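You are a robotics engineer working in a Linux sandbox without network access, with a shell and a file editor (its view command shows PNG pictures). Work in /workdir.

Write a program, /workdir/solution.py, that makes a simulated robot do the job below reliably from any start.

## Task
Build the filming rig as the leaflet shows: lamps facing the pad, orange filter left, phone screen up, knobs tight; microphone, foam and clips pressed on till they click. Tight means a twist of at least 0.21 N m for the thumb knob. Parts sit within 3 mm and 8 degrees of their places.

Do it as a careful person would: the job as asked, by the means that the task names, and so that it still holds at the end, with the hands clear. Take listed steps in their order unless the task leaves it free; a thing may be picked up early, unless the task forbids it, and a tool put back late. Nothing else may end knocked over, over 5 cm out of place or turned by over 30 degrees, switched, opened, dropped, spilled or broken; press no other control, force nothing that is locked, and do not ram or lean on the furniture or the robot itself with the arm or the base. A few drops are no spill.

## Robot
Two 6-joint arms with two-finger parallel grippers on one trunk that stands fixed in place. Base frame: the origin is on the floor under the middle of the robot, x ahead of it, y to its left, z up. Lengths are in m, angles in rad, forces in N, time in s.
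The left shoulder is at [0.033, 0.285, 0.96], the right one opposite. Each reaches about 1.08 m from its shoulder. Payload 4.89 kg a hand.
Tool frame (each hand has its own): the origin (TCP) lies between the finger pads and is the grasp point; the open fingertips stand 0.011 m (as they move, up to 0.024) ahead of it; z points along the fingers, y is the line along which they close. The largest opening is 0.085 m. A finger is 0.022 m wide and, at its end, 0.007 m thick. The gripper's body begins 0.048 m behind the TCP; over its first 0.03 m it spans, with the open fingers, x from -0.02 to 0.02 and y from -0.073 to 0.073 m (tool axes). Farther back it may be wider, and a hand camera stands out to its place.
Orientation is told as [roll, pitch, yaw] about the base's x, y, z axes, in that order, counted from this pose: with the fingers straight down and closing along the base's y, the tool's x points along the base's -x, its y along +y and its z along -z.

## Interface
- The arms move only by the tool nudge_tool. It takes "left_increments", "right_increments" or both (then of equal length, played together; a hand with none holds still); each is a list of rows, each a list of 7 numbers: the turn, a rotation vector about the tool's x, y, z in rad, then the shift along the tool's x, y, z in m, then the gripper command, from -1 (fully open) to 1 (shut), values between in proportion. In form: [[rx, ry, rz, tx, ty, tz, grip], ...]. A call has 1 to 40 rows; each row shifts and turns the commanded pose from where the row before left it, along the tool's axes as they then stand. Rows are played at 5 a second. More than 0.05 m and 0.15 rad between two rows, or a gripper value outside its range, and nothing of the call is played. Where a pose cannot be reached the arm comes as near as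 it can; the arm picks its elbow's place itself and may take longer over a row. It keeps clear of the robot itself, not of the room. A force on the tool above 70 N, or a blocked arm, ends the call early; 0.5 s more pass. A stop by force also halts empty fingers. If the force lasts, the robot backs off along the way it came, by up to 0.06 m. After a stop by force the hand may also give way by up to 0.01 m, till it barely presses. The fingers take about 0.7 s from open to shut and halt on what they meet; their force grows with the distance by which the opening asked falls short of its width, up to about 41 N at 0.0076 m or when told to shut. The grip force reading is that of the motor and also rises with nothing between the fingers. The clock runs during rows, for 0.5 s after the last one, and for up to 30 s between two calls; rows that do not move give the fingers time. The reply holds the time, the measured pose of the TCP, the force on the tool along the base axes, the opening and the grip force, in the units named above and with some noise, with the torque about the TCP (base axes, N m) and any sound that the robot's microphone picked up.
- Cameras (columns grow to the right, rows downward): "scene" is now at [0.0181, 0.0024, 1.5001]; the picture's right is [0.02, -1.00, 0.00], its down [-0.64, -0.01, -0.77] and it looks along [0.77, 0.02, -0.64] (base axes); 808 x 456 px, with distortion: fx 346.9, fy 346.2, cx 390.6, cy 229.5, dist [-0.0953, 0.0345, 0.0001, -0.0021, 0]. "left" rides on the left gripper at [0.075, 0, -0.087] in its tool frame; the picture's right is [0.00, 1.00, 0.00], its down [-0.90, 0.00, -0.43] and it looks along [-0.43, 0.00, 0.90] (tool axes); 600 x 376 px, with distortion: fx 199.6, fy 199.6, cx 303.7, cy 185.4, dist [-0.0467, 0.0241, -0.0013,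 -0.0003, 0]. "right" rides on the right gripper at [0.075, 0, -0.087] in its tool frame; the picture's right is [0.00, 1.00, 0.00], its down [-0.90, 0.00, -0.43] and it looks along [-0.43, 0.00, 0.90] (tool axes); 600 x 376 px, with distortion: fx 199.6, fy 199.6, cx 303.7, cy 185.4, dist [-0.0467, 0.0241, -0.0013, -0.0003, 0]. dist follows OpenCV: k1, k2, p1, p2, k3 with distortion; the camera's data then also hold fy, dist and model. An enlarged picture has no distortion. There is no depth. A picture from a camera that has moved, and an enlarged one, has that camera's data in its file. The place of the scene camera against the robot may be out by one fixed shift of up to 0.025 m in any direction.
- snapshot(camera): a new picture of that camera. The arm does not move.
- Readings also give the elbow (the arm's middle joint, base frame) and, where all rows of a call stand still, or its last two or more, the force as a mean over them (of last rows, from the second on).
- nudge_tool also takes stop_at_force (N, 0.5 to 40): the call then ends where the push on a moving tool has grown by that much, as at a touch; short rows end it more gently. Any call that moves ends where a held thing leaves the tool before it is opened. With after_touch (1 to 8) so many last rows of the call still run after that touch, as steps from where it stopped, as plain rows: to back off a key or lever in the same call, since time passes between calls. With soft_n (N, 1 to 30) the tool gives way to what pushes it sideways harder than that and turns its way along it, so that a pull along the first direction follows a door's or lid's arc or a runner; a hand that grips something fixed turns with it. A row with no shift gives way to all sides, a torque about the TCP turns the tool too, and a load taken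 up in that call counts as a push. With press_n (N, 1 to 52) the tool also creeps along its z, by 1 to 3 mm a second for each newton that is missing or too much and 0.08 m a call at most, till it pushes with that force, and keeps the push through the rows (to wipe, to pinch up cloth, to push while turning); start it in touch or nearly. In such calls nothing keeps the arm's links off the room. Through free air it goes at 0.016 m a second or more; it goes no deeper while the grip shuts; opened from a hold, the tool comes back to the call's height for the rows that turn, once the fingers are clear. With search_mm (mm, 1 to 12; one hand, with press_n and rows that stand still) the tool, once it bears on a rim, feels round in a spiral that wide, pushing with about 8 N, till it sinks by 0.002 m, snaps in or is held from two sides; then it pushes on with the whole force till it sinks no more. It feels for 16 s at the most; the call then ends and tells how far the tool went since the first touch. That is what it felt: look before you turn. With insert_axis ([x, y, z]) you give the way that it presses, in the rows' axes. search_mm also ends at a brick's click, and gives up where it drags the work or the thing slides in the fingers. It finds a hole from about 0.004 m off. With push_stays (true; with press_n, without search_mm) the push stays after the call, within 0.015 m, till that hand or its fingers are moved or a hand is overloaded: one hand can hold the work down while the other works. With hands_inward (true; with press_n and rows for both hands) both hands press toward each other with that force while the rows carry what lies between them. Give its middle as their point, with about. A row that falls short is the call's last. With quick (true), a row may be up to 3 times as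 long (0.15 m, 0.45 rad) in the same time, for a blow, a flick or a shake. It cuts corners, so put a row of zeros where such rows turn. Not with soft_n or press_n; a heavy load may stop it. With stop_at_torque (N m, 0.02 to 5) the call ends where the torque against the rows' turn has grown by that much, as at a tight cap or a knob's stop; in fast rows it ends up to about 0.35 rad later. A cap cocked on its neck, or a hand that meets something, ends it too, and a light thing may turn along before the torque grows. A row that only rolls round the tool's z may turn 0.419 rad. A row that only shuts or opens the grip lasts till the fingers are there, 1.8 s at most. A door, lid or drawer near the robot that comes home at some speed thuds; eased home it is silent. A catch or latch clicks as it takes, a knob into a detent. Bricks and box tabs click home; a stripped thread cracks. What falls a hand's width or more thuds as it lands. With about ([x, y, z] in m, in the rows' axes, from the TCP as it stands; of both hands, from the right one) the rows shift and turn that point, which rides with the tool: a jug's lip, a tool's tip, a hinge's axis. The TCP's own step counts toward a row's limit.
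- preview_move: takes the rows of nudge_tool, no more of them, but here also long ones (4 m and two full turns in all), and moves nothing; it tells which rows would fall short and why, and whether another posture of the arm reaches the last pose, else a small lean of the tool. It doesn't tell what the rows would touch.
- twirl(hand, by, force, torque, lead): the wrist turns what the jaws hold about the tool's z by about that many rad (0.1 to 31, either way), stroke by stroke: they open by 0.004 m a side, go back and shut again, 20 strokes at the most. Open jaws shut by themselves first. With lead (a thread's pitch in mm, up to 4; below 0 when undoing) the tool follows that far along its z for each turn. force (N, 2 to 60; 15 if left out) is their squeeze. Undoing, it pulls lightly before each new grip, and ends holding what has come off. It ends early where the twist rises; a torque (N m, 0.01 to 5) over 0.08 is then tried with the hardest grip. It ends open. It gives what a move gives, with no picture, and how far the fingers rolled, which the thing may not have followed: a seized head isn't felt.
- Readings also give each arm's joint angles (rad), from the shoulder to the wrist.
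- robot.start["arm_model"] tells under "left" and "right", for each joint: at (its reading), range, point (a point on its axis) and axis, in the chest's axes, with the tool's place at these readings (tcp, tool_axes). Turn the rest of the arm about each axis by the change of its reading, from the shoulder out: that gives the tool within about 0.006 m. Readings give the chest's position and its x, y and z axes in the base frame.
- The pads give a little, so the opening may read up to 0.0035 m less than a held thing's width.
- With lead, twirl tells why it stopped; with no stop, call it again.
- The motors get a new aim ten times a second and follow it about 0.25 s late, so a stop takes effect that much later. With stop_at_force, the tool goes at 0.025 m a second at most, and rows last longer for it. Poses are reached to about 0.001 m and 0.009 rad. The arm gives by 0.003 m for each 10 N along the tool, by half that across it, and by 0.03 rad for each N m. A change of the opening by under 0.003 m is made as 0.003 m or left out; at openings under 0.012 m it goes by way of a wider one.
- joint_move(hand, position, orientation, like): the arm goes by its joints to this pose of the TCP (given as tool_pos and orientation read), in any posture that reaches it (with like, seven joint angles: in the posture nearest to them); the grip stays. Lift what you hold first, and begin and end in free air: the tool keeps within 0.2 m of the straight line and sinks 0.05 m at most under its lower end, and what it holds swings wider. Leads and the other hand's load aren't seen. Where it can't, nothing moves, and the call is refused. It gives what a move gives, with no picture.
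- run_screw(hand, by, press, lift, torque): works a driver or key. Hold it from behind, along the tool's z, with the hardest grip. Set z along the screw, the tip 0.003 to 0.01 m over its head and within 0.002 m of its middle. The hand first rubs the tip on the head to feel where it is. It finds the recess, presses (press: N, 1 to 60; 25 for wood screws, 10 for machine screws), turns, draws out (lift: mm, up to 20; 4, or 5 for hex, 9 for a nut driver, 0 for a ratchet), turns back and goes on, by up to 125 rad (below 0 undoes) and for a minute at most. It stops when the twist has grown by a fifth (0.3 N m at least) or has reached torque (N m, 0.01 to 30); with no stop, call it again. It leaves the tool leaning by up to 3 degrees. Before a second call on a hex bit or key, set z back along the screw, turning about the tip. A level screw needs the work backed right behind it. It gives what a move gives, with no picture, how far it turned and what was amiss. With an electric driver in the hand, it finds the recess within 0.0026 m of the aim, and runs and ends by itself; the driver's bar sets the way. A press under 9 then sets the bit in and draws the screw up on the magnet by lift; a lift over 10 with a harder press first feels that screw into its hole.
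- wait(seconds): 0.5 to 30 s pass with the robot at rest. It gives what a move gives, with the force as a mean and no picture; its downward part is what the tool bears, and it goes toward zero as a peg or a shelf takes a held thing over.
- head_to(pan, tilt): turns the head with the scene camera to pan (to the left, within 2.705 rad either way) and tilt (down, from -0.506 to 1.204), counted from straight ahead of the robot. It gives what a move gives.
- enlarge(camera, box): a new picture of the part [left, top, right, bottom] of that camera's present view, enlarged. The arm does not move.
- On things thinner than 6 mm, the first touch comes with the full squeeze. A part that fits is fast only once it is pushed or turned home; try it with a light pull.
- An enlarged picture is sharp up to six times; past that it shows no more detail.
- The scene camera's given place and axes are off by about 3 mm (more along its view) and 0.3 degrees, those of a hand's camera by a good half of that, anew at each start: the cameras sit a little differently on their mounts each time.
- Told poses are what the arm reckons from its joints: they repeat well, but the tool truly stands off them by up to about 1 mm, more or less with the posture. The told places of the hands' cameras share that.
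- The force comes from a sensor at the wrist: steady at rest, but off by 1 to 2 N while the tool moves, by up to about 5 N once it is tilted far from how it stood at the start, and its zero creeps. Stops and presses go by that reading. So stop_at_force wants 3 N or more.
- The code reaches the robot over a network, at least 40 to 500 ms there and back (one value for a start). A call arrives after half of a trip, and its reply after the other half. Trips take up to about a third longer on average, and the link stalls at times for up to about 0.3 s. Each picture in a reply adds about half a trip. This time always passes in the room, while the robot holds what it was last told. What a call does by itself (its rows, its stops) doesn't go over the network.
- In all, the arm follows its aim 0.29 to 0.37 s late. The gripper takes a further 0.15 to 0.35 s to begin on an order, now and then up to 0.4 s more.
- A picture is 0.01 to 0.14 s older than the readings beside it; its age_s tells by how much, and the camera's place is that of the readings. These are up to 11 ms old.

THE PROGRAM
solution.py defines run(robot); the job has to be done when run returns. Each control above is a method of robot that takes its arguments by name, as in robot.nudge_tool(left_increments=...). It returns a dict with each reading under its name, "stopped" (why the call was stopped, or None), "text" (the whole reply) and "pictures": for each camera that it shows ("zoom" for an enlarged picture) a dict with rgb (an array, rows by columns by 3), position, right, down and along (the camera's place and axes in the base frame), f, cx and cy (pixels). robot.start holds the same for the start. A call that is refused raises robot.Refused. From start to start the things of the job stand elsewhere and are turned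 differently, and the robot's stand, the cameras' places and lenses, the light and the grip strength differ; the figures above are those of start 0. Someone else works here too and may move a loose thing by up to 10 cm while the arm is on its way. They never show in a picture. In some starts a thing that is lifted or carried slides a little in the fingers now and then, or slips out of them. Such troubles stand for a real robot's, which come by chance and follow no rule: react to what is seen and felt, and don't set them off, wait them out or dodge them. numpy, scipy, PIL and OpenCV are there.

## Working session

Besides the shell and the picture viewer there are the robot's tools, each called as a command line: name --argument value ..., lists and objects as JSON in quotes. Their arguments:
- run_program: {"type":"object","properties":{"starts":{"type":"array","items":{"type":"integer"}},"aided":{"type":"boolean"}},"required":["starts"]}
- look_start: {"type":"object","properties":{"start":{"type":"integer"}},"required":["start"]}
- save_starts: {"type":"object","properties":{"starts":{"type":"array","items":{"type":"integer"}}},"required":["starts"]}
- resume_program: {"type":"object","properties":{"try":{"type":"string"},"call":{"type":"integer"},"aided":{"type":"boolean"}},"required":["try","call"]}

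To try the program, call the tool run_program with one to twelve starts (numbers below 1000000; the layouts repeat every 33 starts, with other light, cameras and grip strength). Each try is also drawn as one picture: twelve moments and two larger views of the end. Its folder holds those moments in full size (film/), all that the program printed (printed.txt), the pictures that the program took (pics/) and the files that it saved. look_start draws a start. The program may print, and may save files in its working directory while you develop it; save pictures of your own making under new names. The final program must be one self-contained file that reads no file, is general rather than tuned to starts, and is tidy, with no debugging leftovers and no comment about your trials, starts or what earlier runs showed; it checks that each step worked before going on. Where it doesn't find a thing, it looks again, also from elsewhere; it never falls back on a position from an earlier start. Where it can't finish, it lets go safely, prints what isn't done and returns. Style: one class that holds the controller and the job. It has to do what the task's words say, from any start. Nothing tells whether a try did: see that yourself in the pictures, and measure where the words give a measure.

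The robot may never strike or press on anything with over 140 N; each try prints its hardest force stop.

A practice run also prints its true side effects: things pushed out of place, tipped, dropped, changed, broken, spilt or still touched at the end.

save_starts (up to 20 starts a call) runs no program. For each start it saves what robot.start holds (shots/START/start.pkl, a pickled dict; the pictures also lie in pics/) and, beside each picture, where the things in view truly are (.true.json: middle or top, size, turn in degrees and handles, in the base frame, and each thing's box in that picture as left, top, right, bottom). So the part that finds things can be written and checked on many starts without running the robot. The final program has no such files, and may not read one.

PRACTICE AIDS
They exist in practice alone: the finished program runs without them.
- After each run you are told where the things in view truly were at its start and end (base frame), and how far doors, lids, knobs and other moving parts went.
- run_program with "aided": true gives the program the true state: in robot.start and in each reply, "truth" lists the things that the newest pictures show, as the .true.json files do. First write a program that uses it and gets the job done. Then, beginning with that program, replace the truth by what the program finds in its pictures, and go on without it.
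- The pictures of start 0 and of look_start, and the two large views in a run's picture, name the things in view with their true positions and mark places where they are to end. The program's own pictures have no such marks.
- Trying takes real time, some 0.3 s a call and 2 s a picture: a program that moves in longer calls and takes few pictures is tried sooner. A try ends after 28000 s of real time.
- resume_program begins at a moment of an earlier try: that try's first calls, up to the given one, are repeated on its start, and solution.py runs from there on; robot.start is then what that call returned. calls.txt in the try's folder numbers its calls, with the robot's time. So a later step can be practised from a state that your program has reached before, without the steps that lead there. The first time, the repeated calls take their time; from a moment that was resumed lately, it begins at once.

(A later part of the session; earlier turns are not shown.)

```bash
cd /workdir && cat src/m_class.py
```

```text
# ---------------------------------------------------------------- the robot and its job

PARKED = {name: pose((0.42, -0.42 * side, 1.1), DOWN) for name, side in SIDE.items()}
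OVERHEAD = {name: pose((0.65, -0.2 * side, 1.15), DOWN) for name, side in SIDE.items()}


class Trouble(Exception):
    """Something did not work out; look tells whether things may lie otherwise than thought."""

    def __init__(self, reason, look=True):
        super().__init__(reason)
        self.look = look


class RigBuilder:
    """Controls the robot and does the job."""

    def __init__(self, robot):
        self.robot, self.reply = robot, robot.start
        self.kinds, self.models = part_kinds(), fixture_shapes()
        self.things = [Record(kind=kind, shape=kind.shape, pose=None, support=0.0, host=None, hint=None)
                       for kind in self.kinds.values() for _ in range(kind.count)]
        self.fixtures, self.hands = [], {}
        self.wall, self.steps, self.base = 0.65, leaflet_steps(), None
        self.clicks, self.surveys, self.reason = 0, 0, ""
        for name in SIDE:
            hand = self.hands[name] = Record(name=name, gap=FULL_OPEN, load=None, engaged=None, calibrated=False, lens=robot.start["pictures"][name])
            hand.aim = self.measured(hand)
            hand.mount = hand.told_mount = inv(hand.aim) @ told_pose(hand.lens)

    # ------------------------------------------------------------ moving

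    def reading(self, hand, name):
        return np.array(self.reply[f"{hand.name}_{name}"], float)

    def measured(self, hand):
        turn = Rotation.from_euler("xyz", self.reading(hand, "orientation")).as_matrix()
        return pose(self.reading(hand, "tool_pos"), turn @ DOWN)

    def play(self, hand, poses, rest=2, **options):
        """Sends the hand through the poses and lets it come to rest. Tells whether it went all the way.

        The robot takes rows to four decimals, so each row makes up for the rounding of those before it.
        """
        chain, rows = [hand.aim], []
        for T in poses:
            step = inv(chain[-1]) @ T
            rows.append(np.r_[rotvec(step[:3, :3]), step[:3, 3]].round(4))
            chain.append(chain[-1] @ pose(rows[-1][3:], rot(rows[-1][:3])))
        rows = np.c_[rows + [np.zeros(6)] * rest, np.full(len(rows) + rest, 1 - 2 * hand.gap / FULL_OPEN)]
        for chunk in np.array_split(rows, -(-len(rows) // 40)):
            self.reply = self.robot.nudge_tool(**{hand.name + "_increments": chunk.tolist()}, **options)
            self.clicks += any(sound in str(self.reply.get("heard")) for sound in ("click", "snap"))
            log("   play", hand.name, len(chunk), options, brief(self, hand, chain[-1]))  #D
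            if self.reply["stopped"]:
                break
        here = self.measured(hand)
        if "as far along as the tool got" in (self.reply["stopped"] or ""):
            way = np.concatenate([chain[:1]] + [line(A, B, 0.1 * MM) for A, B in zip(chain, chain[1:])])
            hand.aim = way[np.linalg.norm(inv(here) @ way - np.eye(4), axis=1).dot([0.05, 0.05, 0.05, 1]).argmin()]
        else:
            hand.aim = here if self.reply["stopped"] else chain[-1]
        return not self.reply["stopped"] and np.linalg.norm(here[:3, 3] - chain[-1][:3, 3]) < 4 * MM

    def reckon(self, hand):
        """In free air, takes up what the aim has strayed from the arm beyond the arm's own scatter."""
        here = self.measured(hand)
        shift, turn = here[:3, 3] - hand.aim[:3, 3], rotvec(here[:3, :3] @ hand.aim[:3, :3].T)
        hand.aim = pose(here[:3, 3] - np.clip(shift, -0.4 * MM, 0.4 * MM), rot(-np.clip(turn, -0.004, 0.004)) @ here[:3, :3])

    def settle(self, hand, goal, back, tip=0 * Z, within=0.2 * MM):
        """Brings the given point of the tool exactly onto the line that leads back from a near goal.

        Each move ends a little off in a way of its own, so it is repeated till one ends well.
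        """
        self.play(hand, line(hand.aim, goal, 0.004), 3)
        self.reckon(hand)
        for number in range(10):
            miss = place(self.measured(hand), tip) - place(goal, tip)
            miss -= unit(back) * (miss @ unit(back))
            log("   settle", 1000 * miss)  #D
            if np.linalg.norm(miss) < within * (1 + 0.1 * number):
                break
            hand.aim = shifted(hand.aim, miss * (0.4 if number else 0.2))
            self.play(hand, [shifted(goal, 1.2 * MM * (unit(back) - unit(miss))), goal], 3)

    def creep(self, hand, goal, force, step):
        """Goes straight to the goal in steps of that length, but stops at a touch. Tells whether it got there."""
        return self.play(hand, line(hand.aim, goal, step), stop_at_force=force)

    def set_gap(self, hand, gap):
        hand.gap = float(np.clip(gap, 0, FULL_OPEN))
        self.play(hand, [], 1)

    def opening(self, hand):
        return float(np.clip(self.reading(hand, "opening"), 0, FULL_OPEN))

    def obstacles(self, without=None):
        return [thing for thing in self.things + self.fixtures
                if thing is not without and thing.pose is not None and not self.holder(thing)]

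    def loose(self):
        return [thing for thing in self.things[1:] if thing.host is None]

    def clearance(self, hand, poses, balls, obstacles=None, far=0.03, passing=False):
        """For each pose, how near the arm and the balls that ride on its tool come to anything, counted up to far.

        In passing the arm may use some of the berth that is given to the wall.
        """
        links = arm_at(hand.name, joints_of(hand.name, poses)[0])[1]
        points = np.concatenate([place(poses, balls[:, :3]), links], 1)
        radii = np.r_[balls[:, 3], np.full(links.shape[1], LINK_RADIUS)]
        gaps = np.minimum((np.minimum(points[..., 2] - TABLE, self.wall + 0.03 * passing - points[..., 1]) - radii).min(1), far)
        lows, highs = (points - radii[:, None]).min(1) - far, (points + radii[:, None]).max(1) + far
        for thing in self.obstacles() if obstacles is None else obstacles:
            corners = place(thing.pose, thing.shape.corners)
            near = (lows < corners.max(0)).all(1) & (highs > corners.min(0)).all(1) & (gaps > -0.005)
            gaps[near] = np.minimum(gaps[near], gap_to(thing.shape, thing.pose, points[near], radii, far).min(1))
        return gaps

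    def outline(self, hand):
        """Balls that cover the hand as it is now, with what it holds."""
        balls = hand_balls(self.opening(hand))
        return np.vstack([balls, part_balls(hand.load.shape, hand.hold)]) if hand.load else balls

    def route(self, hand, goal):
        """A way to the goal that rises, swings over all things and sinks again; None if there is none."""
        balls = self.outline(hand)

        def room(poses):
            return self.clearance(hand, poses, balls, passing=True)

        def ramps(T):
            least = min(room(T[None])[0] - 1.5 * MM, 10 * MM)
            for height in (0, 0.03, 0.07, 0.12, 0.18, 0.26):
                poses = np.concatenate([T[None], line(T, raised(hand.name, T, height), 0.025)]) if height else T[None]
                if room(poses).min() >= least:
                    yield height, poses

        if np.abs(inv(hand.aim) @ goal - np.eye(4)).max() < 0.2:
            straight = np.concatenate([hand.aim[None], line(hand.aim, goal, 0.005)])
            gaps = room(straight)
            if gaps.min() > min(gaps[0], gaps[-1], 8 * MM) - MM and reach_room(hand.name, straight).min() > 0:
                return line(hand.aim, goal, 0.015)
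        pairs = sorted(product(ramps(hand.aim), ramps(goal)), key=lambda pair: pair[0][0] + pair[1][0])
        for stops, ((_, up), (_, down)) in product(([], [OVERHEAD[hand.name]]), pairs):
            stops = [up[-1], *stops, down[-1]]
            across = np.concatenate([up[-1:]] + [swing(hand.name, A, B) for A, B in zip(stops, stops[1:])])
            if (place(across, balls[:, :3])[..., 2] - balls[:, 3]).min() > TABLE + 0.065 and room(across).min() > 0.018:
                return np.concatenate([up[1:], across[1:], down[::-1][1:]])
        return None

    def clear_way(self, hand):
        """Takes the other hand out of this one's way."""
        for other in self.hands.values():
            if other is not hand and np.linalg.norm(other.aim[:3, 3] - PARKED[other.name][:3, 3]) > 0.02:
                self.follow(other, PARKED[other.name])

    def travel(self, hand, goal):
        """Takes the hand to the goal through free air."""
        self.clear_way(hand)
        self.follow(hand, goal)

    def follow(self, hand, goal):
        way = self.route(hand, goal)
        if way is None:
            raise Trouble("no free way for the arm")
        self.play(hand, way)
        if self.reply["stopped"] or np.linalg.norm(self.measured(hand)[:3, 3] - goal[:3, 3]) > 0.015:
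            raise Trouble("the arm was held up on its way")
        self.reckon(hand)

    # ------------------------------------------------------------ looking

    def blockers(self, hand, tool, past_load=True):
        """What is in the way of the hand's camera: fingers, palm and the held part."""
        gap = self.opening(hand)
        found = [(self.models["finger"], tool @ pose((0, side * gap / 2, tip_reach(gap)), rot(Z * np.pi * (side < 0))))
                 for side in (-1, 1)] + [(self.models["palm"], tool)]
        return found + [(hand.load.shape, tool @ hand.hold)] if past_load and hand.load else found

    def window(self, hand, tool, point, radius):
        """The middle and half the size of the part of the camera's picture that shows the surroundings of a point."""
        lens = hand.lens
        seen = place(inv(tool @ hand.mount), point)
        ray = seen[:2] / seen[2]
        middle = lens["f"] * ray * (1 + lens["dist"][0] * (ray @ ray) + lens["dist"][1] * (ray @ ray) ** 2)
        size = np.array(lens["rgb"].shape[1::-1])
        half = size / 2 * np.clip(2 * lens["f"] * radius / seen[2] / size[1], 0.167, 1)
        return np.clip(middle + [lens["cx"], lens["cy"]], half, size - half), half

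    def imagine(self, hand, tool, point, radius):
        """The view, without its picture, that shoot would give from that pose of the tool."""
        lens, (middle, half) = hand.lens, self.window(hand, tool, point, radius)
        zoom = len(lens["rgb"]) / 2 / half[1]
        return Record(rgb=lens["rgb"], pose=tool @ hand.mount, f=zoom * lens["f"], blockers=self.blockers(hand, tool),
                      centre=zoom * ([lens["cx"], lens["cy"]] - middle + half))

    def shoot(self, hand, point, radius, past_load=True):
        """An enlarged picture of the surroundings of a point, from where the hand is."""
        middle, half = self.window(hand, hand.aim, point, radius)
        picture = self.robot.enlarge(camera=hand.name, box=np.r_[middle - half, middle + half].tolist())["pictures"]["zoom"]
        tool = told_pose(picture) @ inv(hand.told_mount)
        view = make_view(picture, tool @ hand.mount, self.blockers(hand, tool, past_load))
        view.tool = tool
        return view

    def calibrate(self, hand):
        """Finds how the hand's camera really sits, from where it sees the open fingertips."""
        view = self.shoot(hand, place(hand.aim, -0.002 * Z), 0.04)
        view.blockers = []
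        T, support = refine(self.models["fingertips"], view.tool, [view], [0.003] * 3 + [0.004] * 3, reaches=(5, 4, 3, 2, 1.2, 0.7, 0.4))
        log("calibrate", hand.name, support, 1000 * (inv(T) @ view.pose - hand.mount)[:3, 3])  #D
        if support > 0.6:
            hand.mount = inv(T) @ view.pose
        return support > 0.6

    def vantages(self, hand, point, distance, sight, upright=0.0):
        """Tool poses from which the camera sees the point along about that sight, best first.

        With upright the picture's long side is kept across the table.
        """
        leans = [rot(np.radians(lean) * rot(Z * np.radians(way)) @ X)
                 for lean in (0, 10, 20, 30, 40, 50) for way in (range(0, 360, 30) if lean else [0])]
        ray = hand.mount[:3, :3] @ unit(np.array([0, -0.33, 1]))
        spins = rot(np.radians(np.arange(0, 360, 20))[:, None] * Z) @ DOWN @ turn_onto(ray, Z)
        poses = np.tile(np.eye(4), (len(leans) * len(spins), 1, 1))
        poses[:, :3, :3] = (np.array(leans)[:, None] @ spins).reshape(-1, 3, 3)
        sights = poses[:, :3, :3] @ ray
        poses[:, :3, 3] = point - distance * sights - poses[:, :3, :3] @ hand.mount[:3, 3]
        journey = np.abs(joints_of(hand.name, poses)[0] - joints_of(hand.name, hand.aim)[0]).max(1)
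        cost = angle(sights, sight) + 0.1 * journey + upright * np.abs(poses[:, 0, 1])
        order = np.argsort(cost)
        poses = poses[order[reach_room(hand.name, poses[order]) > 0.005]]
        for batch in np.array_split(poses, len(poses) // 40 + 1):
            yield from batch[self.clearance(hand, batch, self.outline(hand)) > 0.02]

    def survey(self):
        """Overlapping pictures of the whole working area, each time from other places."""
        views, sight = [], -Z + 0.25 * min(self.surveys, 1) * rot(2.4 * self.surveys * Z) @ X
        self.surveys += 1
        for name, columns in (("right", (-0.44, -0.2, 0.04)), ("left", (0.27, 0.5))):
            hand = self.hands[name]
            for row, x in enumerate((0.66, 0.82, 0.98)):
                for y in columns[::(-1) ** row]:
                    views += self.look(hand, np.array([x, y, TABLE]), 0.14, 0.4, sight, 0.7)
        return views

    def look(self, hand, point, radius, distance, sight, upright=0.0):
        """A list with a picture of that place, if the hand can get a view of it."""
        for goal in islice(self.vantages(hand, point, distance, sight, upright), 6):
            if self.route(hand, goal) is not None:
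                self.travel(hand, goal)
                hand.calibrated = hand.calibrated or self.calibrate(hand)
                return [self.shoot(hand, point, radius)]
        return []

    def find_furniture(self, views):
        """Finds the trays with their holders and the leaflet, and from them the table's front edge and the wall."""
        for name, side in SIDE.items():
            shape, T = self.models[name + " tray"], tray_pose(views, np.array([0.83, 0.06 - 0.305 * side, TABLE]))
            T = refine(shape, T, views, [0.002, 0.002, 1e-5, 1e-5, 1e-5, 0.01])[0]
            self.fixtures.append(Record(shape=shape, pose=T))
        left, right = (tray.pose for tray in self.fixtures)
        self.middle = (left[:3, 3] + right[:3, 3]) / 2
        self.front, self.wall = self.middle[0] - 0.195, self.middle[1] + 0.61
        self.fixtures.append(Record(shape=self.models["leaflet"], pose=leaflet_pose(views, self.middle)))
        self.holders = {"upright": [left @ pose((0.12, -0.1, 0.008)), right @ pose((0.12, 0.1, 0.008))],
                        "microphone": [right @ pose((0.11, -0.09, 0.008))],
                        "orange filter": [left @ pose((-0.035, -0.015, 0.008), rot(Z * np.pi / 2))],
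                        "blue filter": [right @ pose((-0.035, 0.015, 0.008), rot(Z * np.pi / 2))]}

    def mask(self, view, things):
        """Marks what these things and the wall hide in the view; parts may lie on the plates of trays and base."""
        for thing in things:
            cover(view, thing.shape.solids[int(thing.shape.radius > 0.15):] or thing.shape.solids, thing.pose)
        cover(view, [np.array(list(product(xs, ys, [0]))) for xs, ys in (((-0.4, 0, 0.4), (0.635, 0.9)), ((-0.5, -0.2), (0.4, 0.9)))],
              pose(self.middle))

    def take_stock(self):
        """Looks the whole table over and finds the base and all loose parts, the most telling ones first."""
        views = self.survey()
        if not self.fixtures:
            self.find_furniture(views)
        for view in views:
            self.mask(view, self.fixtures)
        area, found = self.middle[:2] + [[-0.24, -0.62], [0.28, 0.6]], []
        self.find_base(views, area)
        for view in views:
            self.mask(view, [self.base] + [thing for thing in self.things if thing.host])
        for thing in [thing for thing in self.loose() if not self.holder(thing)]:
            if thing.kind.name == "lamp" and self.surveys == 1:
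                for view in views:
                    cover(view, self.base.shape.solids, self.base.pose)
            T = self.find(thing, views, area, found)
            log("stock", thing.kind.name, "" if T is None else lying(T, thing.shape), "" if T is None or thing.pose is None else moved(thing.pose, T, thing.shape))  #D
            thing.pose = T
            if T is not None:
                found.append(place(T, thing.shape.middle))
                for view in views:
                    self.mask(view, [thing])
        show("survey", views, [(t.shape, t.pose) for t in self.obstacles() if hasattr(t, "kind")])  #D

    def find(self, thing, views, area, taken):
        """The pose of a loose part that is not at one of the points taken by others; None if the views don't show it."""
        kind, shape = thing.kind, thing.shape

        def free(T):
            return all(np.linalg.norm(place(T, shape.middle) - point) > 0.012 for point in taken)

        if self.aloft(thing) and refine(shape, thing.pose, views, [0.002] * 3 + [0.03] * 3, self.others(thing))[1] > 0.5:
            return thing.pose
        fits = []
        for holder in filter(free, self.holders.get(kind.name, []) if thing.hint is None else []):
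            T, share = best_fit(shape, scatter(shape, holder[None], 3), views, [Z], 0.01, [MAT])
            fits.append((share + 0.1, T))
        spots = [spot for tone in kind.tones for spot in likely_spots(views, tone, 0.8 * shape.radius, area, 4)]
        if thing.hint is not None:
            spots += [thing.hint + shape.radius * 0.6 * np.array([x, y, 0]) for x, y in product((-1, 0, 1), repeat=2)]
        if spots and not any(share > 0.25 for share, _ in fits):
            fits.append(search(kind, views, spots)[::-1])
        log("  shares", np.array([fit[0] for fit in fits]))  #D
        return max((fit for fit in fits if fit[0] > 0.05 and free(fit[1])), key=lambda fit: fit[0], default=(0, None))[1]

    def aloft(self, thing):
        """Whether a loose part was last seen on top of something."""
        return thing.pose is not None and place(thing.pose, thing.shape.corners)[:, 2].min() > MAT + 0.016

    def find_base(self, views, area):
        """Finds the base, with what is built on it, and takes a close look at it."""
        base, spot = self.things[0], self.steps[0][0]
        rig, T = Record(**vars(base.kind)), base.pose
        if self.base is None:
            T = search(rig, views, likely_spots(views, "slate", 0.13, area, 4) or [self.middle])[0]
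        else:
            rig.shape = make_shape([(place(inv(T) @ thing.pose, points), tone) for thing in self.things if thing.host or thing is base
                                    for points, tone in zip(thing.shape.solids, thing.shape.tones)], pitch=4)
            fits = [refine(rig.shape, guess, views, [0.004, 0.004, 0.0005, 1e-3, 1e-3, 0.02])
                    for guess in (T, search(rig, views, [place(T, rig.shape.middle)])[0])]
            log("rig", np.array([fit[1] for fit in fits]), moved(T, fits[1][0], base.shape))  #D
            T = fits[int(fits[1][1] > fits[0][1] + 0.1)][0]
        self.relocate(base, T)
        point = place(T, base.shape.middle)
        views = self.look_around(self.nearest_hand(point), point, 0.13, 0.2 + 1.5 * rig.shape.high[2], 2, 0.3)
        T, support = refine(rig.shape, T, views, [0.004, 0.004, 0.0005, 1e-3, 1e-3, 0.02], (), (4, 3, 2, 1.2, 0.7))
        log("base", support, moved(base.pose, T, base.shape), lying(T, base.shape)); show("base", views, [(rig.shape, T)])  #D
        if support < 0.5:
            raise Trouble("the base can't be found")
        self.relocate(base, T)
        self.base, spot.part, spot.fast = base, base, True

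    def others(self, thing):
        """The things around this one, as they may hide it."""
        return [(other.shape, other.pose) for other in self.obstacles(thing)]

    def look_around(self, hand, point, radius, distance, count, lean=0.45):
        """Pictures of a place from several sides."""
        outward = unit((point - SHOULDER * [1, SIDE[hand.name], 1]) * [1, 1, 0])
        views = [view for way in np.linspace(-1.3, 1.3, count)
                 for view in self.look(hand, point, radius, distance, rot(lean * np.cross(rot(way * Z) @ outward, Z)) @ -Z)]
        if not views:
            raise Trouble("the cameras can't get a view of it")
        return views

    def nearest_hand(self, point):
        return self.hands["left" if point[1] > 0 else "right"]

    def inspect(self, thing):
        """Looks closely at a loose part and finds how it lies."""
        shape, point = thing.shape, place(thing.pose, thing.shape.middle)
        views = self.look_around(self.nearest_hand(point), point, shape.radius + 0.015, max(0.19, 2 * shape.radius + 0.03), 2)
        if self.aloft(thing):
            guesses = wander(shape, thing.pose, views, pose(point), [0.008] * 3 + [0.3] * 3)
        else:
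            for view in views:
                self.mask(view, [other for other in self.obstacles(thing) if not other.shape.high[2] > 0.1])
            guesses = search(thing.kind, views, [point], 3)[:1]
        fits = [refine(shape, T, views, [0.002] * 3 + [0.03] * 3, self.others(thing), (2, 1.2, 0.7, 0.5)) for T in (*guesses, thing.pose)]
        T, thing.support = fits[np.argmax(worth(shape, np.array([T for T, _ in fits]), views) * [1 + support for _, support in fits])]
        log("inspect", thing.kind.name, "support %.2f of" % thing.support, np.array([f[1] for f in fits]), moved(thing.pose, T, shape), lying(T, shape)); show("inspect", views, [(shape, T)])  #D
        if thing.support < 0.5:
            raise Trouble("it is not where it was")
        thing.pose = T
```

```bash
cd /workdir && cat src/n_plan.py && sed -n 1,250p src/o_act.py
```

```text
    # ------------------------------------------------------------ planning

    def jaw_room(self, hand, thing, T, tools, gap):
        """How near the hand, that far open, comes to anything on its way to these grips on a part at that pose."""
        poses = np.concatenate([tools @ pose(-back * Z) for back in (0, 0.012, 0.025, APPROACH)])
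        obstacles = self.obstacles(thing) + [Record(shape=thing.shape, pose=T)]
        return self.clearance(hand, poses, hand_balls(min(gap, FULL_OPEN)), obstacles, 5 * MM).reshape(4, -1).min(0)

    def crowding(self, hand, thing, state, tools, width):
        """What the nearness of other things adds to the cost of these grips."""
        poses = np.concatenate([shifted(tools, way) for way in state.ways])
        shut = self.clearance(hand, poses, hand_balls(width), self.obstacles(thing), 5 * MM).reshape(len(state.ways), -1).min(0)
        narrow, wide = (self.jaw_room(hand, thing, state.pose, tools, width + 2 * margin) for margin in (state.margin, 7 * MM))
        reached = reach_room(hand.name, tools @ pose(-APPROACH * Z)) > 0.002
        costs = 0.25 * np.clip(1 - shut / (4 * MM), 0, 1) + 0.25 * np.clip(1 - np.minimum(wide, shut + MM) / (2 * MM), 0, 1)
        return np.where(reached & (np.minimum(shut, narrow) > 0.9 * MM), costs, np.inf)

    def parking(self, thing, ups):
        """Poses with one of these sides up in which the part could be set down on free ground, each with what it costs."""
        grid = np.array(list(product(np.arange(self.front + 0.05, self.middle[0] + 0.14, 0.01),
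                                     self.middle[1] + np.arange(-0.52, 0.53, 0.01), [TABLE])))
        size, level = min(thing.shape.radius, 0.06), np.ones(len(grid), bool)
        for tray in self.fixtures[:2]:
            inside = (tray.shape.high - np.abs(place(inv(tray.pose), grid)))[:, :2].min(1)
            grid[inside > 0, 2], level = MAT, level & (np.abs(inside) > 0.8 * size + 0.005)
        points = np.vstack([place(other.pose, np.vstack([other.shape.edge, other.shape.skin])) for other in self.obstacles(thing)])
        crowd = cKDTree(points[points[:, 2] > MAT + 0.5 * MM, :2])
        room = crowd.query(grid[:, :2])[0] - size
        level &= (np.abs(place(inv(self.base.pose), grid)) > self.base.shape.high + size + 0.01)[:, :2].any(1)
        costs = (10 * np.clip(0.055 - room, 0, 1) + 0.5 * np.linalg.norm(grid - thing.pose[:3, 3], axis=1)
                 + 0.7 * (grid[:, 0] - self.front))
        costs[~level | (room < 0.012)] = np.inf
        turns, found = ways_to_lie(ups, thing.kind.turns, 30), []
        while len(turns) and costs.min() < np.inf and len(found) < 7 * len(turns):
            spot = grid[costs.argmin()]
            found += [(T, costs.min()) for T in resting(thing.shape, turns, spot, spot[2])
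                      if crowd.query(place(T, thing.shape.edge)[:, :2])[0].min() > 6 * MM]
            costs[np.linalg.norm((grid - spot) * [0.7, 1, 0], axis=1) < 0.1] = np.inf
        return found

    def plan(self, thing, goal, way, parking=()):
        """The cheapest chain of moves that takes the part to the goal, which it enters against that way.

        Gives its cost and its first move, or None for that if there is none.
        """
        kind, hands = thing.kind, list(self.hands.values())
        lifted = [0 * Z, LIFT * Z]
        states = [Record(pose=thing.pose, ways=lifted, margin=3.5 * MM, extra=0.0),
                  Record(pose=goal, ways=[0 * Z, way / 2, way, way + HOVER * Z], margin=2 * MM, extra=0.0)]
        states += [Record(pose=T, ways=lifted, margin=3.5 * MM, extra=REGRIP + cost) for T, cost in parking]
        costs = np.array([[ease(hand.name, kind, state.pose, state.ways[::len(state.ways) - 1]) for state in states] for hand in hands], np.float32)
        for k, state in enumerate(states):
            if k != 1:
                costs[:, k] += headroom(kind, state.pose)
        best, checked = costs.min(2), np.zeros(costs.shape, bool)
        for _ in range(400):
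            cost, moves = cheapest(best, np.array([state.extra for state in states]) + 1e-3, 1)
            open_ends = [(h, a, b) for h, g, *ends in moves for a, b in (ends, ends[::-1]) if not checked[h, a, costs[h, a, :, g].argmin(), g]]
            if not open_ends:
                break
            for h, a, b in open_ends:
                promise = np.where(checked[h, a], np.inf, costs[h, a] + best[h, b])
                likes, grips = np.unravel_index(np.argsort(promise, None)[:min(80, np.isfinite(promise).sum())], promise.shape)
                for width in np.unique(kind.widths[grips]):
                    like, grip = likes[kind.widths[grips] == width], grips[kind.widths[grips] == width]
                    costs[h, a, like, grip] += self.crowding(hands[h], thing, states[a], states[a].pose @ kind.grips[like, grip], width)
                checked[h, a, likes, grips], best[h, a] = True, costs[h, a].min(0)
        if open_ends or not moves:
            return np.inf, None
        h, grip, _, end = moves[0]
        take, leave = (kind.grips[costs[h, k, :, grip].argmin(), grip] for k in (0, end))
        return cost, Record(hand=hands[h], grip=take, width=kind.widths[grip], last=end == 1,
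                            target=states[end].pose @ leave @ inv(take), count=len(moves))

    # ------------------------------------------------------------ taking and giving

    def widest_gap(self, hand, thing, tool, width, margins):
        """The widest opening that the surroundings allow for this grip."""
        gaps = np.minimum(width + 2 * MM * np.array(margins), FULL_OPEN)
        rooms = np.array([self.jaw_room(hand, thing, thing.pose, tool[None], gap)[0] for gap in gaps])
        return gaps[np.argmax(rooms >= min(rooms.max(), 2.5 * MM))]

    def pick(self, thing, move):
        """Takes the part by the planned grip and lifts it."""
        hand, shape = move.hand, thing.shape
        tool = thing.pose @ move.grip
        self.clear_way(hand)
        self.set_gap(hand, self.widest_gap(hand, thing, tool, move.width, (10, 7, 5, 3.5)))
        self.travel(hand, tool @ pose(-APPROACH * Z))
        view = self.shoot(hand, place(thing.pose, shape.middle), shape.radius + 0.005)
        T, support = refine(shape, thing.pose, [view], [0.002, 0.002, 0.0005, 0.01, 0.01, 0.02], self.others(thing))
        log("pick", thing.kind.name, hand.name, "gap %.1f" % (1000 * hand.gap), "support %.2f" % support, moved(thing.pose, T, shape)); show("pick", [view], [(shape, T)])  #D
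        if support < 0.65 * thing.support:
            raise Trouble("it is not where it was")
        thing.pose, tool = T, T @ move.grip
        self.settle(hand, tool @ pose(-APPROACH * Z), -tool[:3, 2], within=0.45 * MM)
        hand.engaged = -tool[:3, 2]
        if not self.creep(hand, tool, 7, 0.004):
            raise Trouble("the fingers met something on their way")
        self.set_gap(hand, move.width - 0.005 if thing.kind.name == "foam" else 0)
        if not -0.007 < self.opening(hand) - move.width < 0.002 or self.opening(hand) < 0.002:
            raise Trouble("the fingers did not close on it")
        hand.load, hand.hold, hand.width, hand.engaged = thing, inv(move.grip), self.opening(hand), Z
        if not self.creep(hand, shifted(hand.aim, LIFT * Z), 20, 0.005):
            raise Trouble("it is stuck")
        hand.engaged = None
        self.measure_hold(hand)

    def measure_hold(self, hand):
        """Finds how the part sits in the hand, which is in free air. It may have slid and turned between the pads."""
        shape = hand.load.shape
        if hand.load.kind.name == "foam":
            across = hand.hold[1, :3]
            shape = make_shape([(shape.corners + np.outer(shape.corners @ across, across) * (self.opening(hand) / 0.03 - 1), "red")])
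        view = self.shoot(hand, place(hand.aim @ hand.hold, shape.middle), shape.radius + 0.012, past_load=False)
        pads = view.tool @ pose((tip_reach(hand.width) - 0.006) * Z)
        fits = [refine(shape, T, [view], [0.0015, 0.0005, 0.0015, 0.012, 0.04, 0.012], (), (2.5, 1.5, 1, 0.6, 0.4),
                       view.tool[:3, :3], place(inv(T), pads[:3, 3]))
                for T in [view.tool @ hand.hold, *wander(shape, view.tool @ hand.hold, [view], pads, [0.01, 0, 0.01, 0, 0.5, 0])]]
        T, support = fits[0] if fits[0][1] > 0.75 else fits[np.argmax([fit[1] + 0.12 * (k == 0) for k, fit in enumerate(fits)])]
        log("hold", np.array([f[1] for f in fits]), moved(hand.hold, inv(view.tool) @ T, shape), "open %.1f" % (1000 * self.opening(hand))); show("hold", [view], [(shape, T)])  #D
        if self.opening(hand) < max(hand.gap + 0.5 * MM, 1.5 * MM) and support < 0.6:
            self.lose(hand)
            raise Trouble("it slipped out of the fingers")
        hand.hold, hand.width = inv(view.tool) @ T, self.opening(hand)

    def lose(self, hand):
        """Notes that the part is gone from the hand and has to be looked for around here."""
        hand.load.pose, hand.load.hint, hand.load = None, hand.aim[:3, 3].copy(), None

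    def release(self, hand):
        """Lets go of the part where it is and draws the hand back."""
        thing, hand.load = hand.load, None
        thing.pose, hand.engaged = self.measured(hand) @ hand.hold, -hand.aim[:3, 2]
        self.set_gap(hand, self.widest_gap(hand, thing, hand.aim, self.opening(hand) + MM, (7, 5, 3.5, 2)))
        self.draw_back(hand)

    def draw_back(self, hand):
        """Takes the hand back into free air the way it came."""
        if hand.engaged is not None:
            self.play(hand, line(hand.aim, shifted(hand.aim, APPROACH * hand.engaged), 0.012))
            hand.engaged = None
            self.reckon(hand)

    def suits(self, hand, targets, ways):
        """Which of these poses of the held part the hand can reach, with room for itself, when shifted by each of the ways."""
        good = np.ones(len(targets), bool)
        for way in ways:
            tools = shifted(targets, way) @ inv(hand.hold)
            good &= (reach_room(hand.name, tools) > 0) & (tools[:, 2, 2] < -0.2)
            good[good] = self.clearance(hand, tools[good], hand_balls(hand.width), far=5 * MM) > 0
        return good

    def put_down(self, hand, target=None):
        """Sets the held part down in that pose or, if the hand can't, in the best other one."""
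        thing = hand.load
        if target is None or not self.suits(hand, target[None], [0.5 * MM * Z, 0.015 * Z])[0]:
            options = self.parking(thing, thing.kind.stands) + [(T, cost + 3) for T, cost in self.parking(thing, thing.kind.ups)]
            targets = np.concatenate([T @ like_turns(thing.kind.turns) for T, _ in options])
            costs = np.repeat([cost for _, cost in options], thing.kind.turns) + (targets @ inv(hand.hold))[:, 2, 2]
            order = np.argsort(costs)
            batches = (batch[self.suits(hand, batch, [0.5 * MM * Z, 0.015 * Z])] for batch in np.array_split(targets[order], len(order) // 100 + 1))
            target = next((batch[0] for batch in batches if len(batch)), None)
        if target is None:
            T = hand.aim @ hand.hold
            target = resting(thing.shape, T[None, :3, :3], place(options[0][0], thing.shape.middle), MAT)[0]
        self.travel(hand, shifted(target, 0.015 * Z) @ inv(hand.hold))
        self.measure_hold(hand)
        tool = target @ inv(hand.hold)
        self.travel(hand, shifted(tool, 0.012 * Z))
        self.creep(hand, shifted(tool, -3 * MM * Z), 4, MM)
        log("PUT", offset(self, hand, target))  #D
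        self.release(hand)

    # ------------------------------------------------------------ fitting

    def relocate(self, thing, T):
        """Notes a new pose of a part, which what is built on it shares."""
        for other in self.things:
            if other.host is thing:
                self.relocate(other, T @ inv(thing.pose) @ other.pose)
        thing.pose = T

    def peek(self, hand, tool, host, point, radius):
        """Measures the host around that point, looking past the held part from two sides with the tool turned as given."""
        around = (point - place(tool @ hand.hold, hand.load.shape.middle)) * [1, 1, 0]
        offsets = np.array(list(product(*[np.arange(-3, 4) * 0.018] * 2, (0.012, 0.03, 0.055))))
        poses = shifted(np.tile(tool, (len(offsets), 1, 1)), around + offsets)
        poses = poses[reach_room(hand.name, poses) > 0.002]
        poses = poses[self.clearance(hand, poses, self.outline(hand)) > 7 * MM]
        others, sigma = self.others(host), np.array([0.002, 0.002, 0.001, 0.006, 0.006, 0.01])
        if len(poses) > 1:
            insights = np.array([insight(host.shape, host.pose, self.imagine(hand, T, point, radius), others, point) for T in poses])
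            spreads = np.linalg.inv(insights[:, None] + insights + np.diag(sigma ** -2.0))[..., [0, 1, 2], [0, 1, 2]] @ [1, 1, 0.3]
            away = np.linalg.norm(poses[:, :3, 3] - tool[:3, 3] - around, axis=1)
            costs = np.log(spreads) + 3 * (away[:, None] + away) + 9 * np.eye(len(poses))
            views = []
            for T in poses[list(np.unravel_index(costs.argmin(), costs.shape))]:
                self.travel(hand, T)
                views.append(self.shoot(hand, point, radius))
            log("  peek spread %.2f" % (1000 * np.sqrt(spreads.flat[costs.argmin()])))  #D
        else:
            views = self.look_around(hand, point, radius + 0.02, 0.22, 2, 0.3)
        T, support = refine(host.shape, host.pose, views, sigma, others, (3, 2, 1.2, 0.7, 0.5), pivot=place(inv(host.pose), point))
        log("host", host.kind.name, len(views), "support %.2f" % support, "d", 1000 * (place(T @ inv(host.pose), point) - point), "r", np.degrees(rotvec(T[:3, :3] @ host.pose[:3, :3].T)), "lean", np.degrees(T[:2, 2])); show("host", views, [(host.shape, T)], others)  #D
        if support < 0.45:
            raise Trouble("the rig is not where it was")
        self.relocate(host, T)

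    def seat(self, spot):
        """Where the part of that place is to end, and the way from there to where it is free."""
        host = spot.host.part.pose
        T = host @ spot.at
        if spot.posts:
            left, right = (place(post.part.pose, 0.1505 * Z) for post in spot.posts)
            T = pose((left + right) / 2, turn_onto(T[:3, 0], (right - left) * [1, 1, 0]) @ T[:3, :3])
        return T, host[:3, :3] @ spot.way

    def best_like(self, hand, spot, like):
        """Of the part's like turns in its seat, the one nearest to the given one that suits the way it is held."""
        (seat, way), likes = self.seat(spot), like_turns(hand.load.kind.turns)
        likes = likes[self.suits(hand, seat @ likes, [unit(way) * 1.5 * MM, way, way + HOVER * Z])]
        if not len(likes):
            self.put_down(hand)
            raise Trouble("it has to be gripped anew", look=False)
        return likes[np.abs(likes - like).sum((1, 2)).argmin()]

    def insert(self, hand, spot, like):
        """Guides the held part into its seat. Where it is stopped short, it looks again and then feels around."""
        thing, host = hand.load, spot.host.part
        radius = 0.05 if spot.posts else max(0.05, thing.shape.high[:2].max() + 0.02)
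        rings = [size * MM * rot(np.radians(bearing) * Z) @ X for size in (0.8, 1.6) for bearing in (0, 180, 60, 240, 120, 300)]
        for number, aside in enumerate([0 * Z, 0 * Z] + rings):
            like = self.best_like(hand, spot, like)
            seat, way = self.seat(spot)
            if number in (0, 1, 8):
                marks = [(post.part, place(post.part.pose, 0.16 * Z)) for post in spot.posts]
                for mark, point in marks or [(host, seat[:3, 3] + way[2] * Z)]:
                    self.peek(hand, shifted(seat @ like, way + HOVER * Z) @ inv(hand.hold), mark, point, radius)
                seat, way = self.seat(spot)
            target = shifted(seat @ like, host.pose[:3, :3] @ aside)
            for _ in range(4):
                hold = hand.hold
                self.travel(hand, shifted(target, way + HOVER * Z) @ inv(hold))
                self.measure_hold(hand)
                if np.abs(place(hold, thing.shape.corners) - place(hand.hold, thing.shape.corners)).max() < 3 * MM:
                    break
                self.best_like(hand, spot, like)
            tool, out = target @ inv(hand.hold), unit(way)
            self.settle(hand, shifted(tool, way + HOVER * Z), Z, hand.hold[:3, 3])
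            if spot.kind == "lamp":
                self.creep(hand, shifted(hand.aim, -(HOVER + 3 * MM) * Z), 4, MM)
                tool[2, 3] = hand.aim[2, 3] - 0.4 * MM
                self.play(hand, [shifted(tool, way)], 3)
            for force in (6, 14):
                self.creep(hand, shifted(tool, -0.008 * out), force + 2 * (spot.kind == "lamp"), 1.3 * MM)
                short = ((self.measured(hand) @ hand.hold)[:3, 3] - target[:3, 3]) @ out
                log("IN", number, force, "short %.1f" % (1000 * short), offset(self, hand, target))  #D
                if short < spot.slack:
                    return like
                if short > np.linalg.norm(way) - 2.5 * MM:
                    break
            self.play(hand, line(hand.aim, shifted(hand.aim, way - (short - MM) * out), 0.004), 0)
            self.play(hand, line(hand.aim, shifted(tool, way + HOVER * Z), 0.004))
        self.put_down(hand)
        raise Trouble("it does not go in")

    def push(self, hand, force):
        """Presses straight down with that force, and eases off again."""
        self.creep(hand, shifted(hand.aim, -force * 0.7 * MM * Z), force, MM)
        log("PUSHED", force, self.reading(hand, "ft_force"))  #D
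        self.play(hand, line(hand.aim, self.measured(hand), 0.003))

    def press_home(self, hand, thing, force):
        """Presses on the top of a part that stands in its seat, with the shut fingers."""
        top = place(thing.pose, thing.shape.high * Z)
        tools = np.array([pose(top, rot(yaw * Z) @ rot(tilt * Y) @ DOWN) @ pose(-tip_reach(0) * Z - 0.008 * np.sign(tilt) * X)
                          for tilt in np.radians([0, 15, -15, 30, -30, 45, -45]) for yaw in np.radians(np.arange(0, 360, 30))])
        tools = tools[reach_room(hand.name, shifted(tools, 0.015 * Z)) > 0.002]
        tools = tools[self.clearance(hand, tools, hand_balls(0), self.obstacles(thing)) > MM]
        if not len(tools):
            raise Trouble("the fingers can't get at it")
        self.set_gap(hand, 0)
        self.travel(hand, shifted(tools[0], 0.015 * Z))
        self.creep(hand, shifted(tools[0], -0.005 * Z), 5, 1.3 * MM)
        self.push(hand, force)
        self.play(hand, line(hand.aim, shifted(tools[0], 0.03 * Z), 0.01))

    def stroke(self, hand, knob):
        """The longest turn that the hand can give the knob with little tilt, as tool poses around its rim's middle."""
        rim, best = pose(place(knob.pose, KNOB_RIM)), []
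        for tilt in np.radians([0, 10, -10, 20, -20, 30, -30, 40, -40, 50, -50]):
            grip = pose(turn=rot(tilt * Y) @ DOWN) @ pose((6 * MM - tip_reach(0.032)) * Z)
            poses = np.array([pose(turn=rot(-yaw * Z)) @ grip for yaw in np.arange(0, 4 * np.pi, STROKE_STEP)])
            free = np.min([reach_room(hand.name, rim @ poses @ pose(-back * Z)) for back in (0, APPROACH)], 0) > 0.004
            free &= self.clearance(hand, rim @ poses, hand_balls(KNOB_GAP), self.obstacles(knob)) > MM
            ends = np.flatnonzero(np.r_[True, ~free, True])
            longest = np.diff(ends).argmax()
            arc = poses[ends[longest]:ends[longest + 1] - 1]
            if len(arc) > len(best) and len(best) < 14:
                best = arc[max(0, len(arc) // 2 - 15):][:31]
        return best

    def twist(self, hand, knob):
        """The torque on the tool about the knob's axis."""
        lever = self.measured(hand)[:3, 3] - knob.pose[:3, 3]
        return (self.reading(hand, "ft_torque") + np.cross(lever, self.reading(hand, "ft_force")))[2]

    def tighten(self, knob):
        """Runs a knob that sits on its stud down stroke by stroke, and turns it on in small steps till it is tight."""
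        hand, arc = max(((hand, self.stroke(hand, knob)) for hand in self.hands.values()),
                        key=lambda pair: len(pair[1]) and min(len(pair[1]), 14) - 5 * pair[1][0][2, 2] + 0.01 * len(pair[1]))
        if len(arc) < 5:
            raise Trouble("the hand has no room to turn it")
        log("stroke", hand.name, len(arc), np.degrees(angle(arc[0][:3, 2], -Z)))  #D
        self.clear_way(hand)
        self.set_gap(hand, KNOB_GAP)
        self.travel(hand, pose(place(knob.pose, KNOB_RIM)) @ arc[0] @ pose(-APPROACH * Z))
        turned, seen, snug = 0.0, -np.inf, False
        while turned < 3 * THREAD:
            if turned > seen + 6:
                view, seen = self.shoot(hand, place(knob.pose, knob.shape.middle), 0.025), turned
                T, support = refine(knob.shape, knob.pose, [view], [0.001, 0.001, 0.002, 0.005, 0.005, 1e-4], self.others(knob), (3, 2, 1.2, 0.7, 0.5))
```

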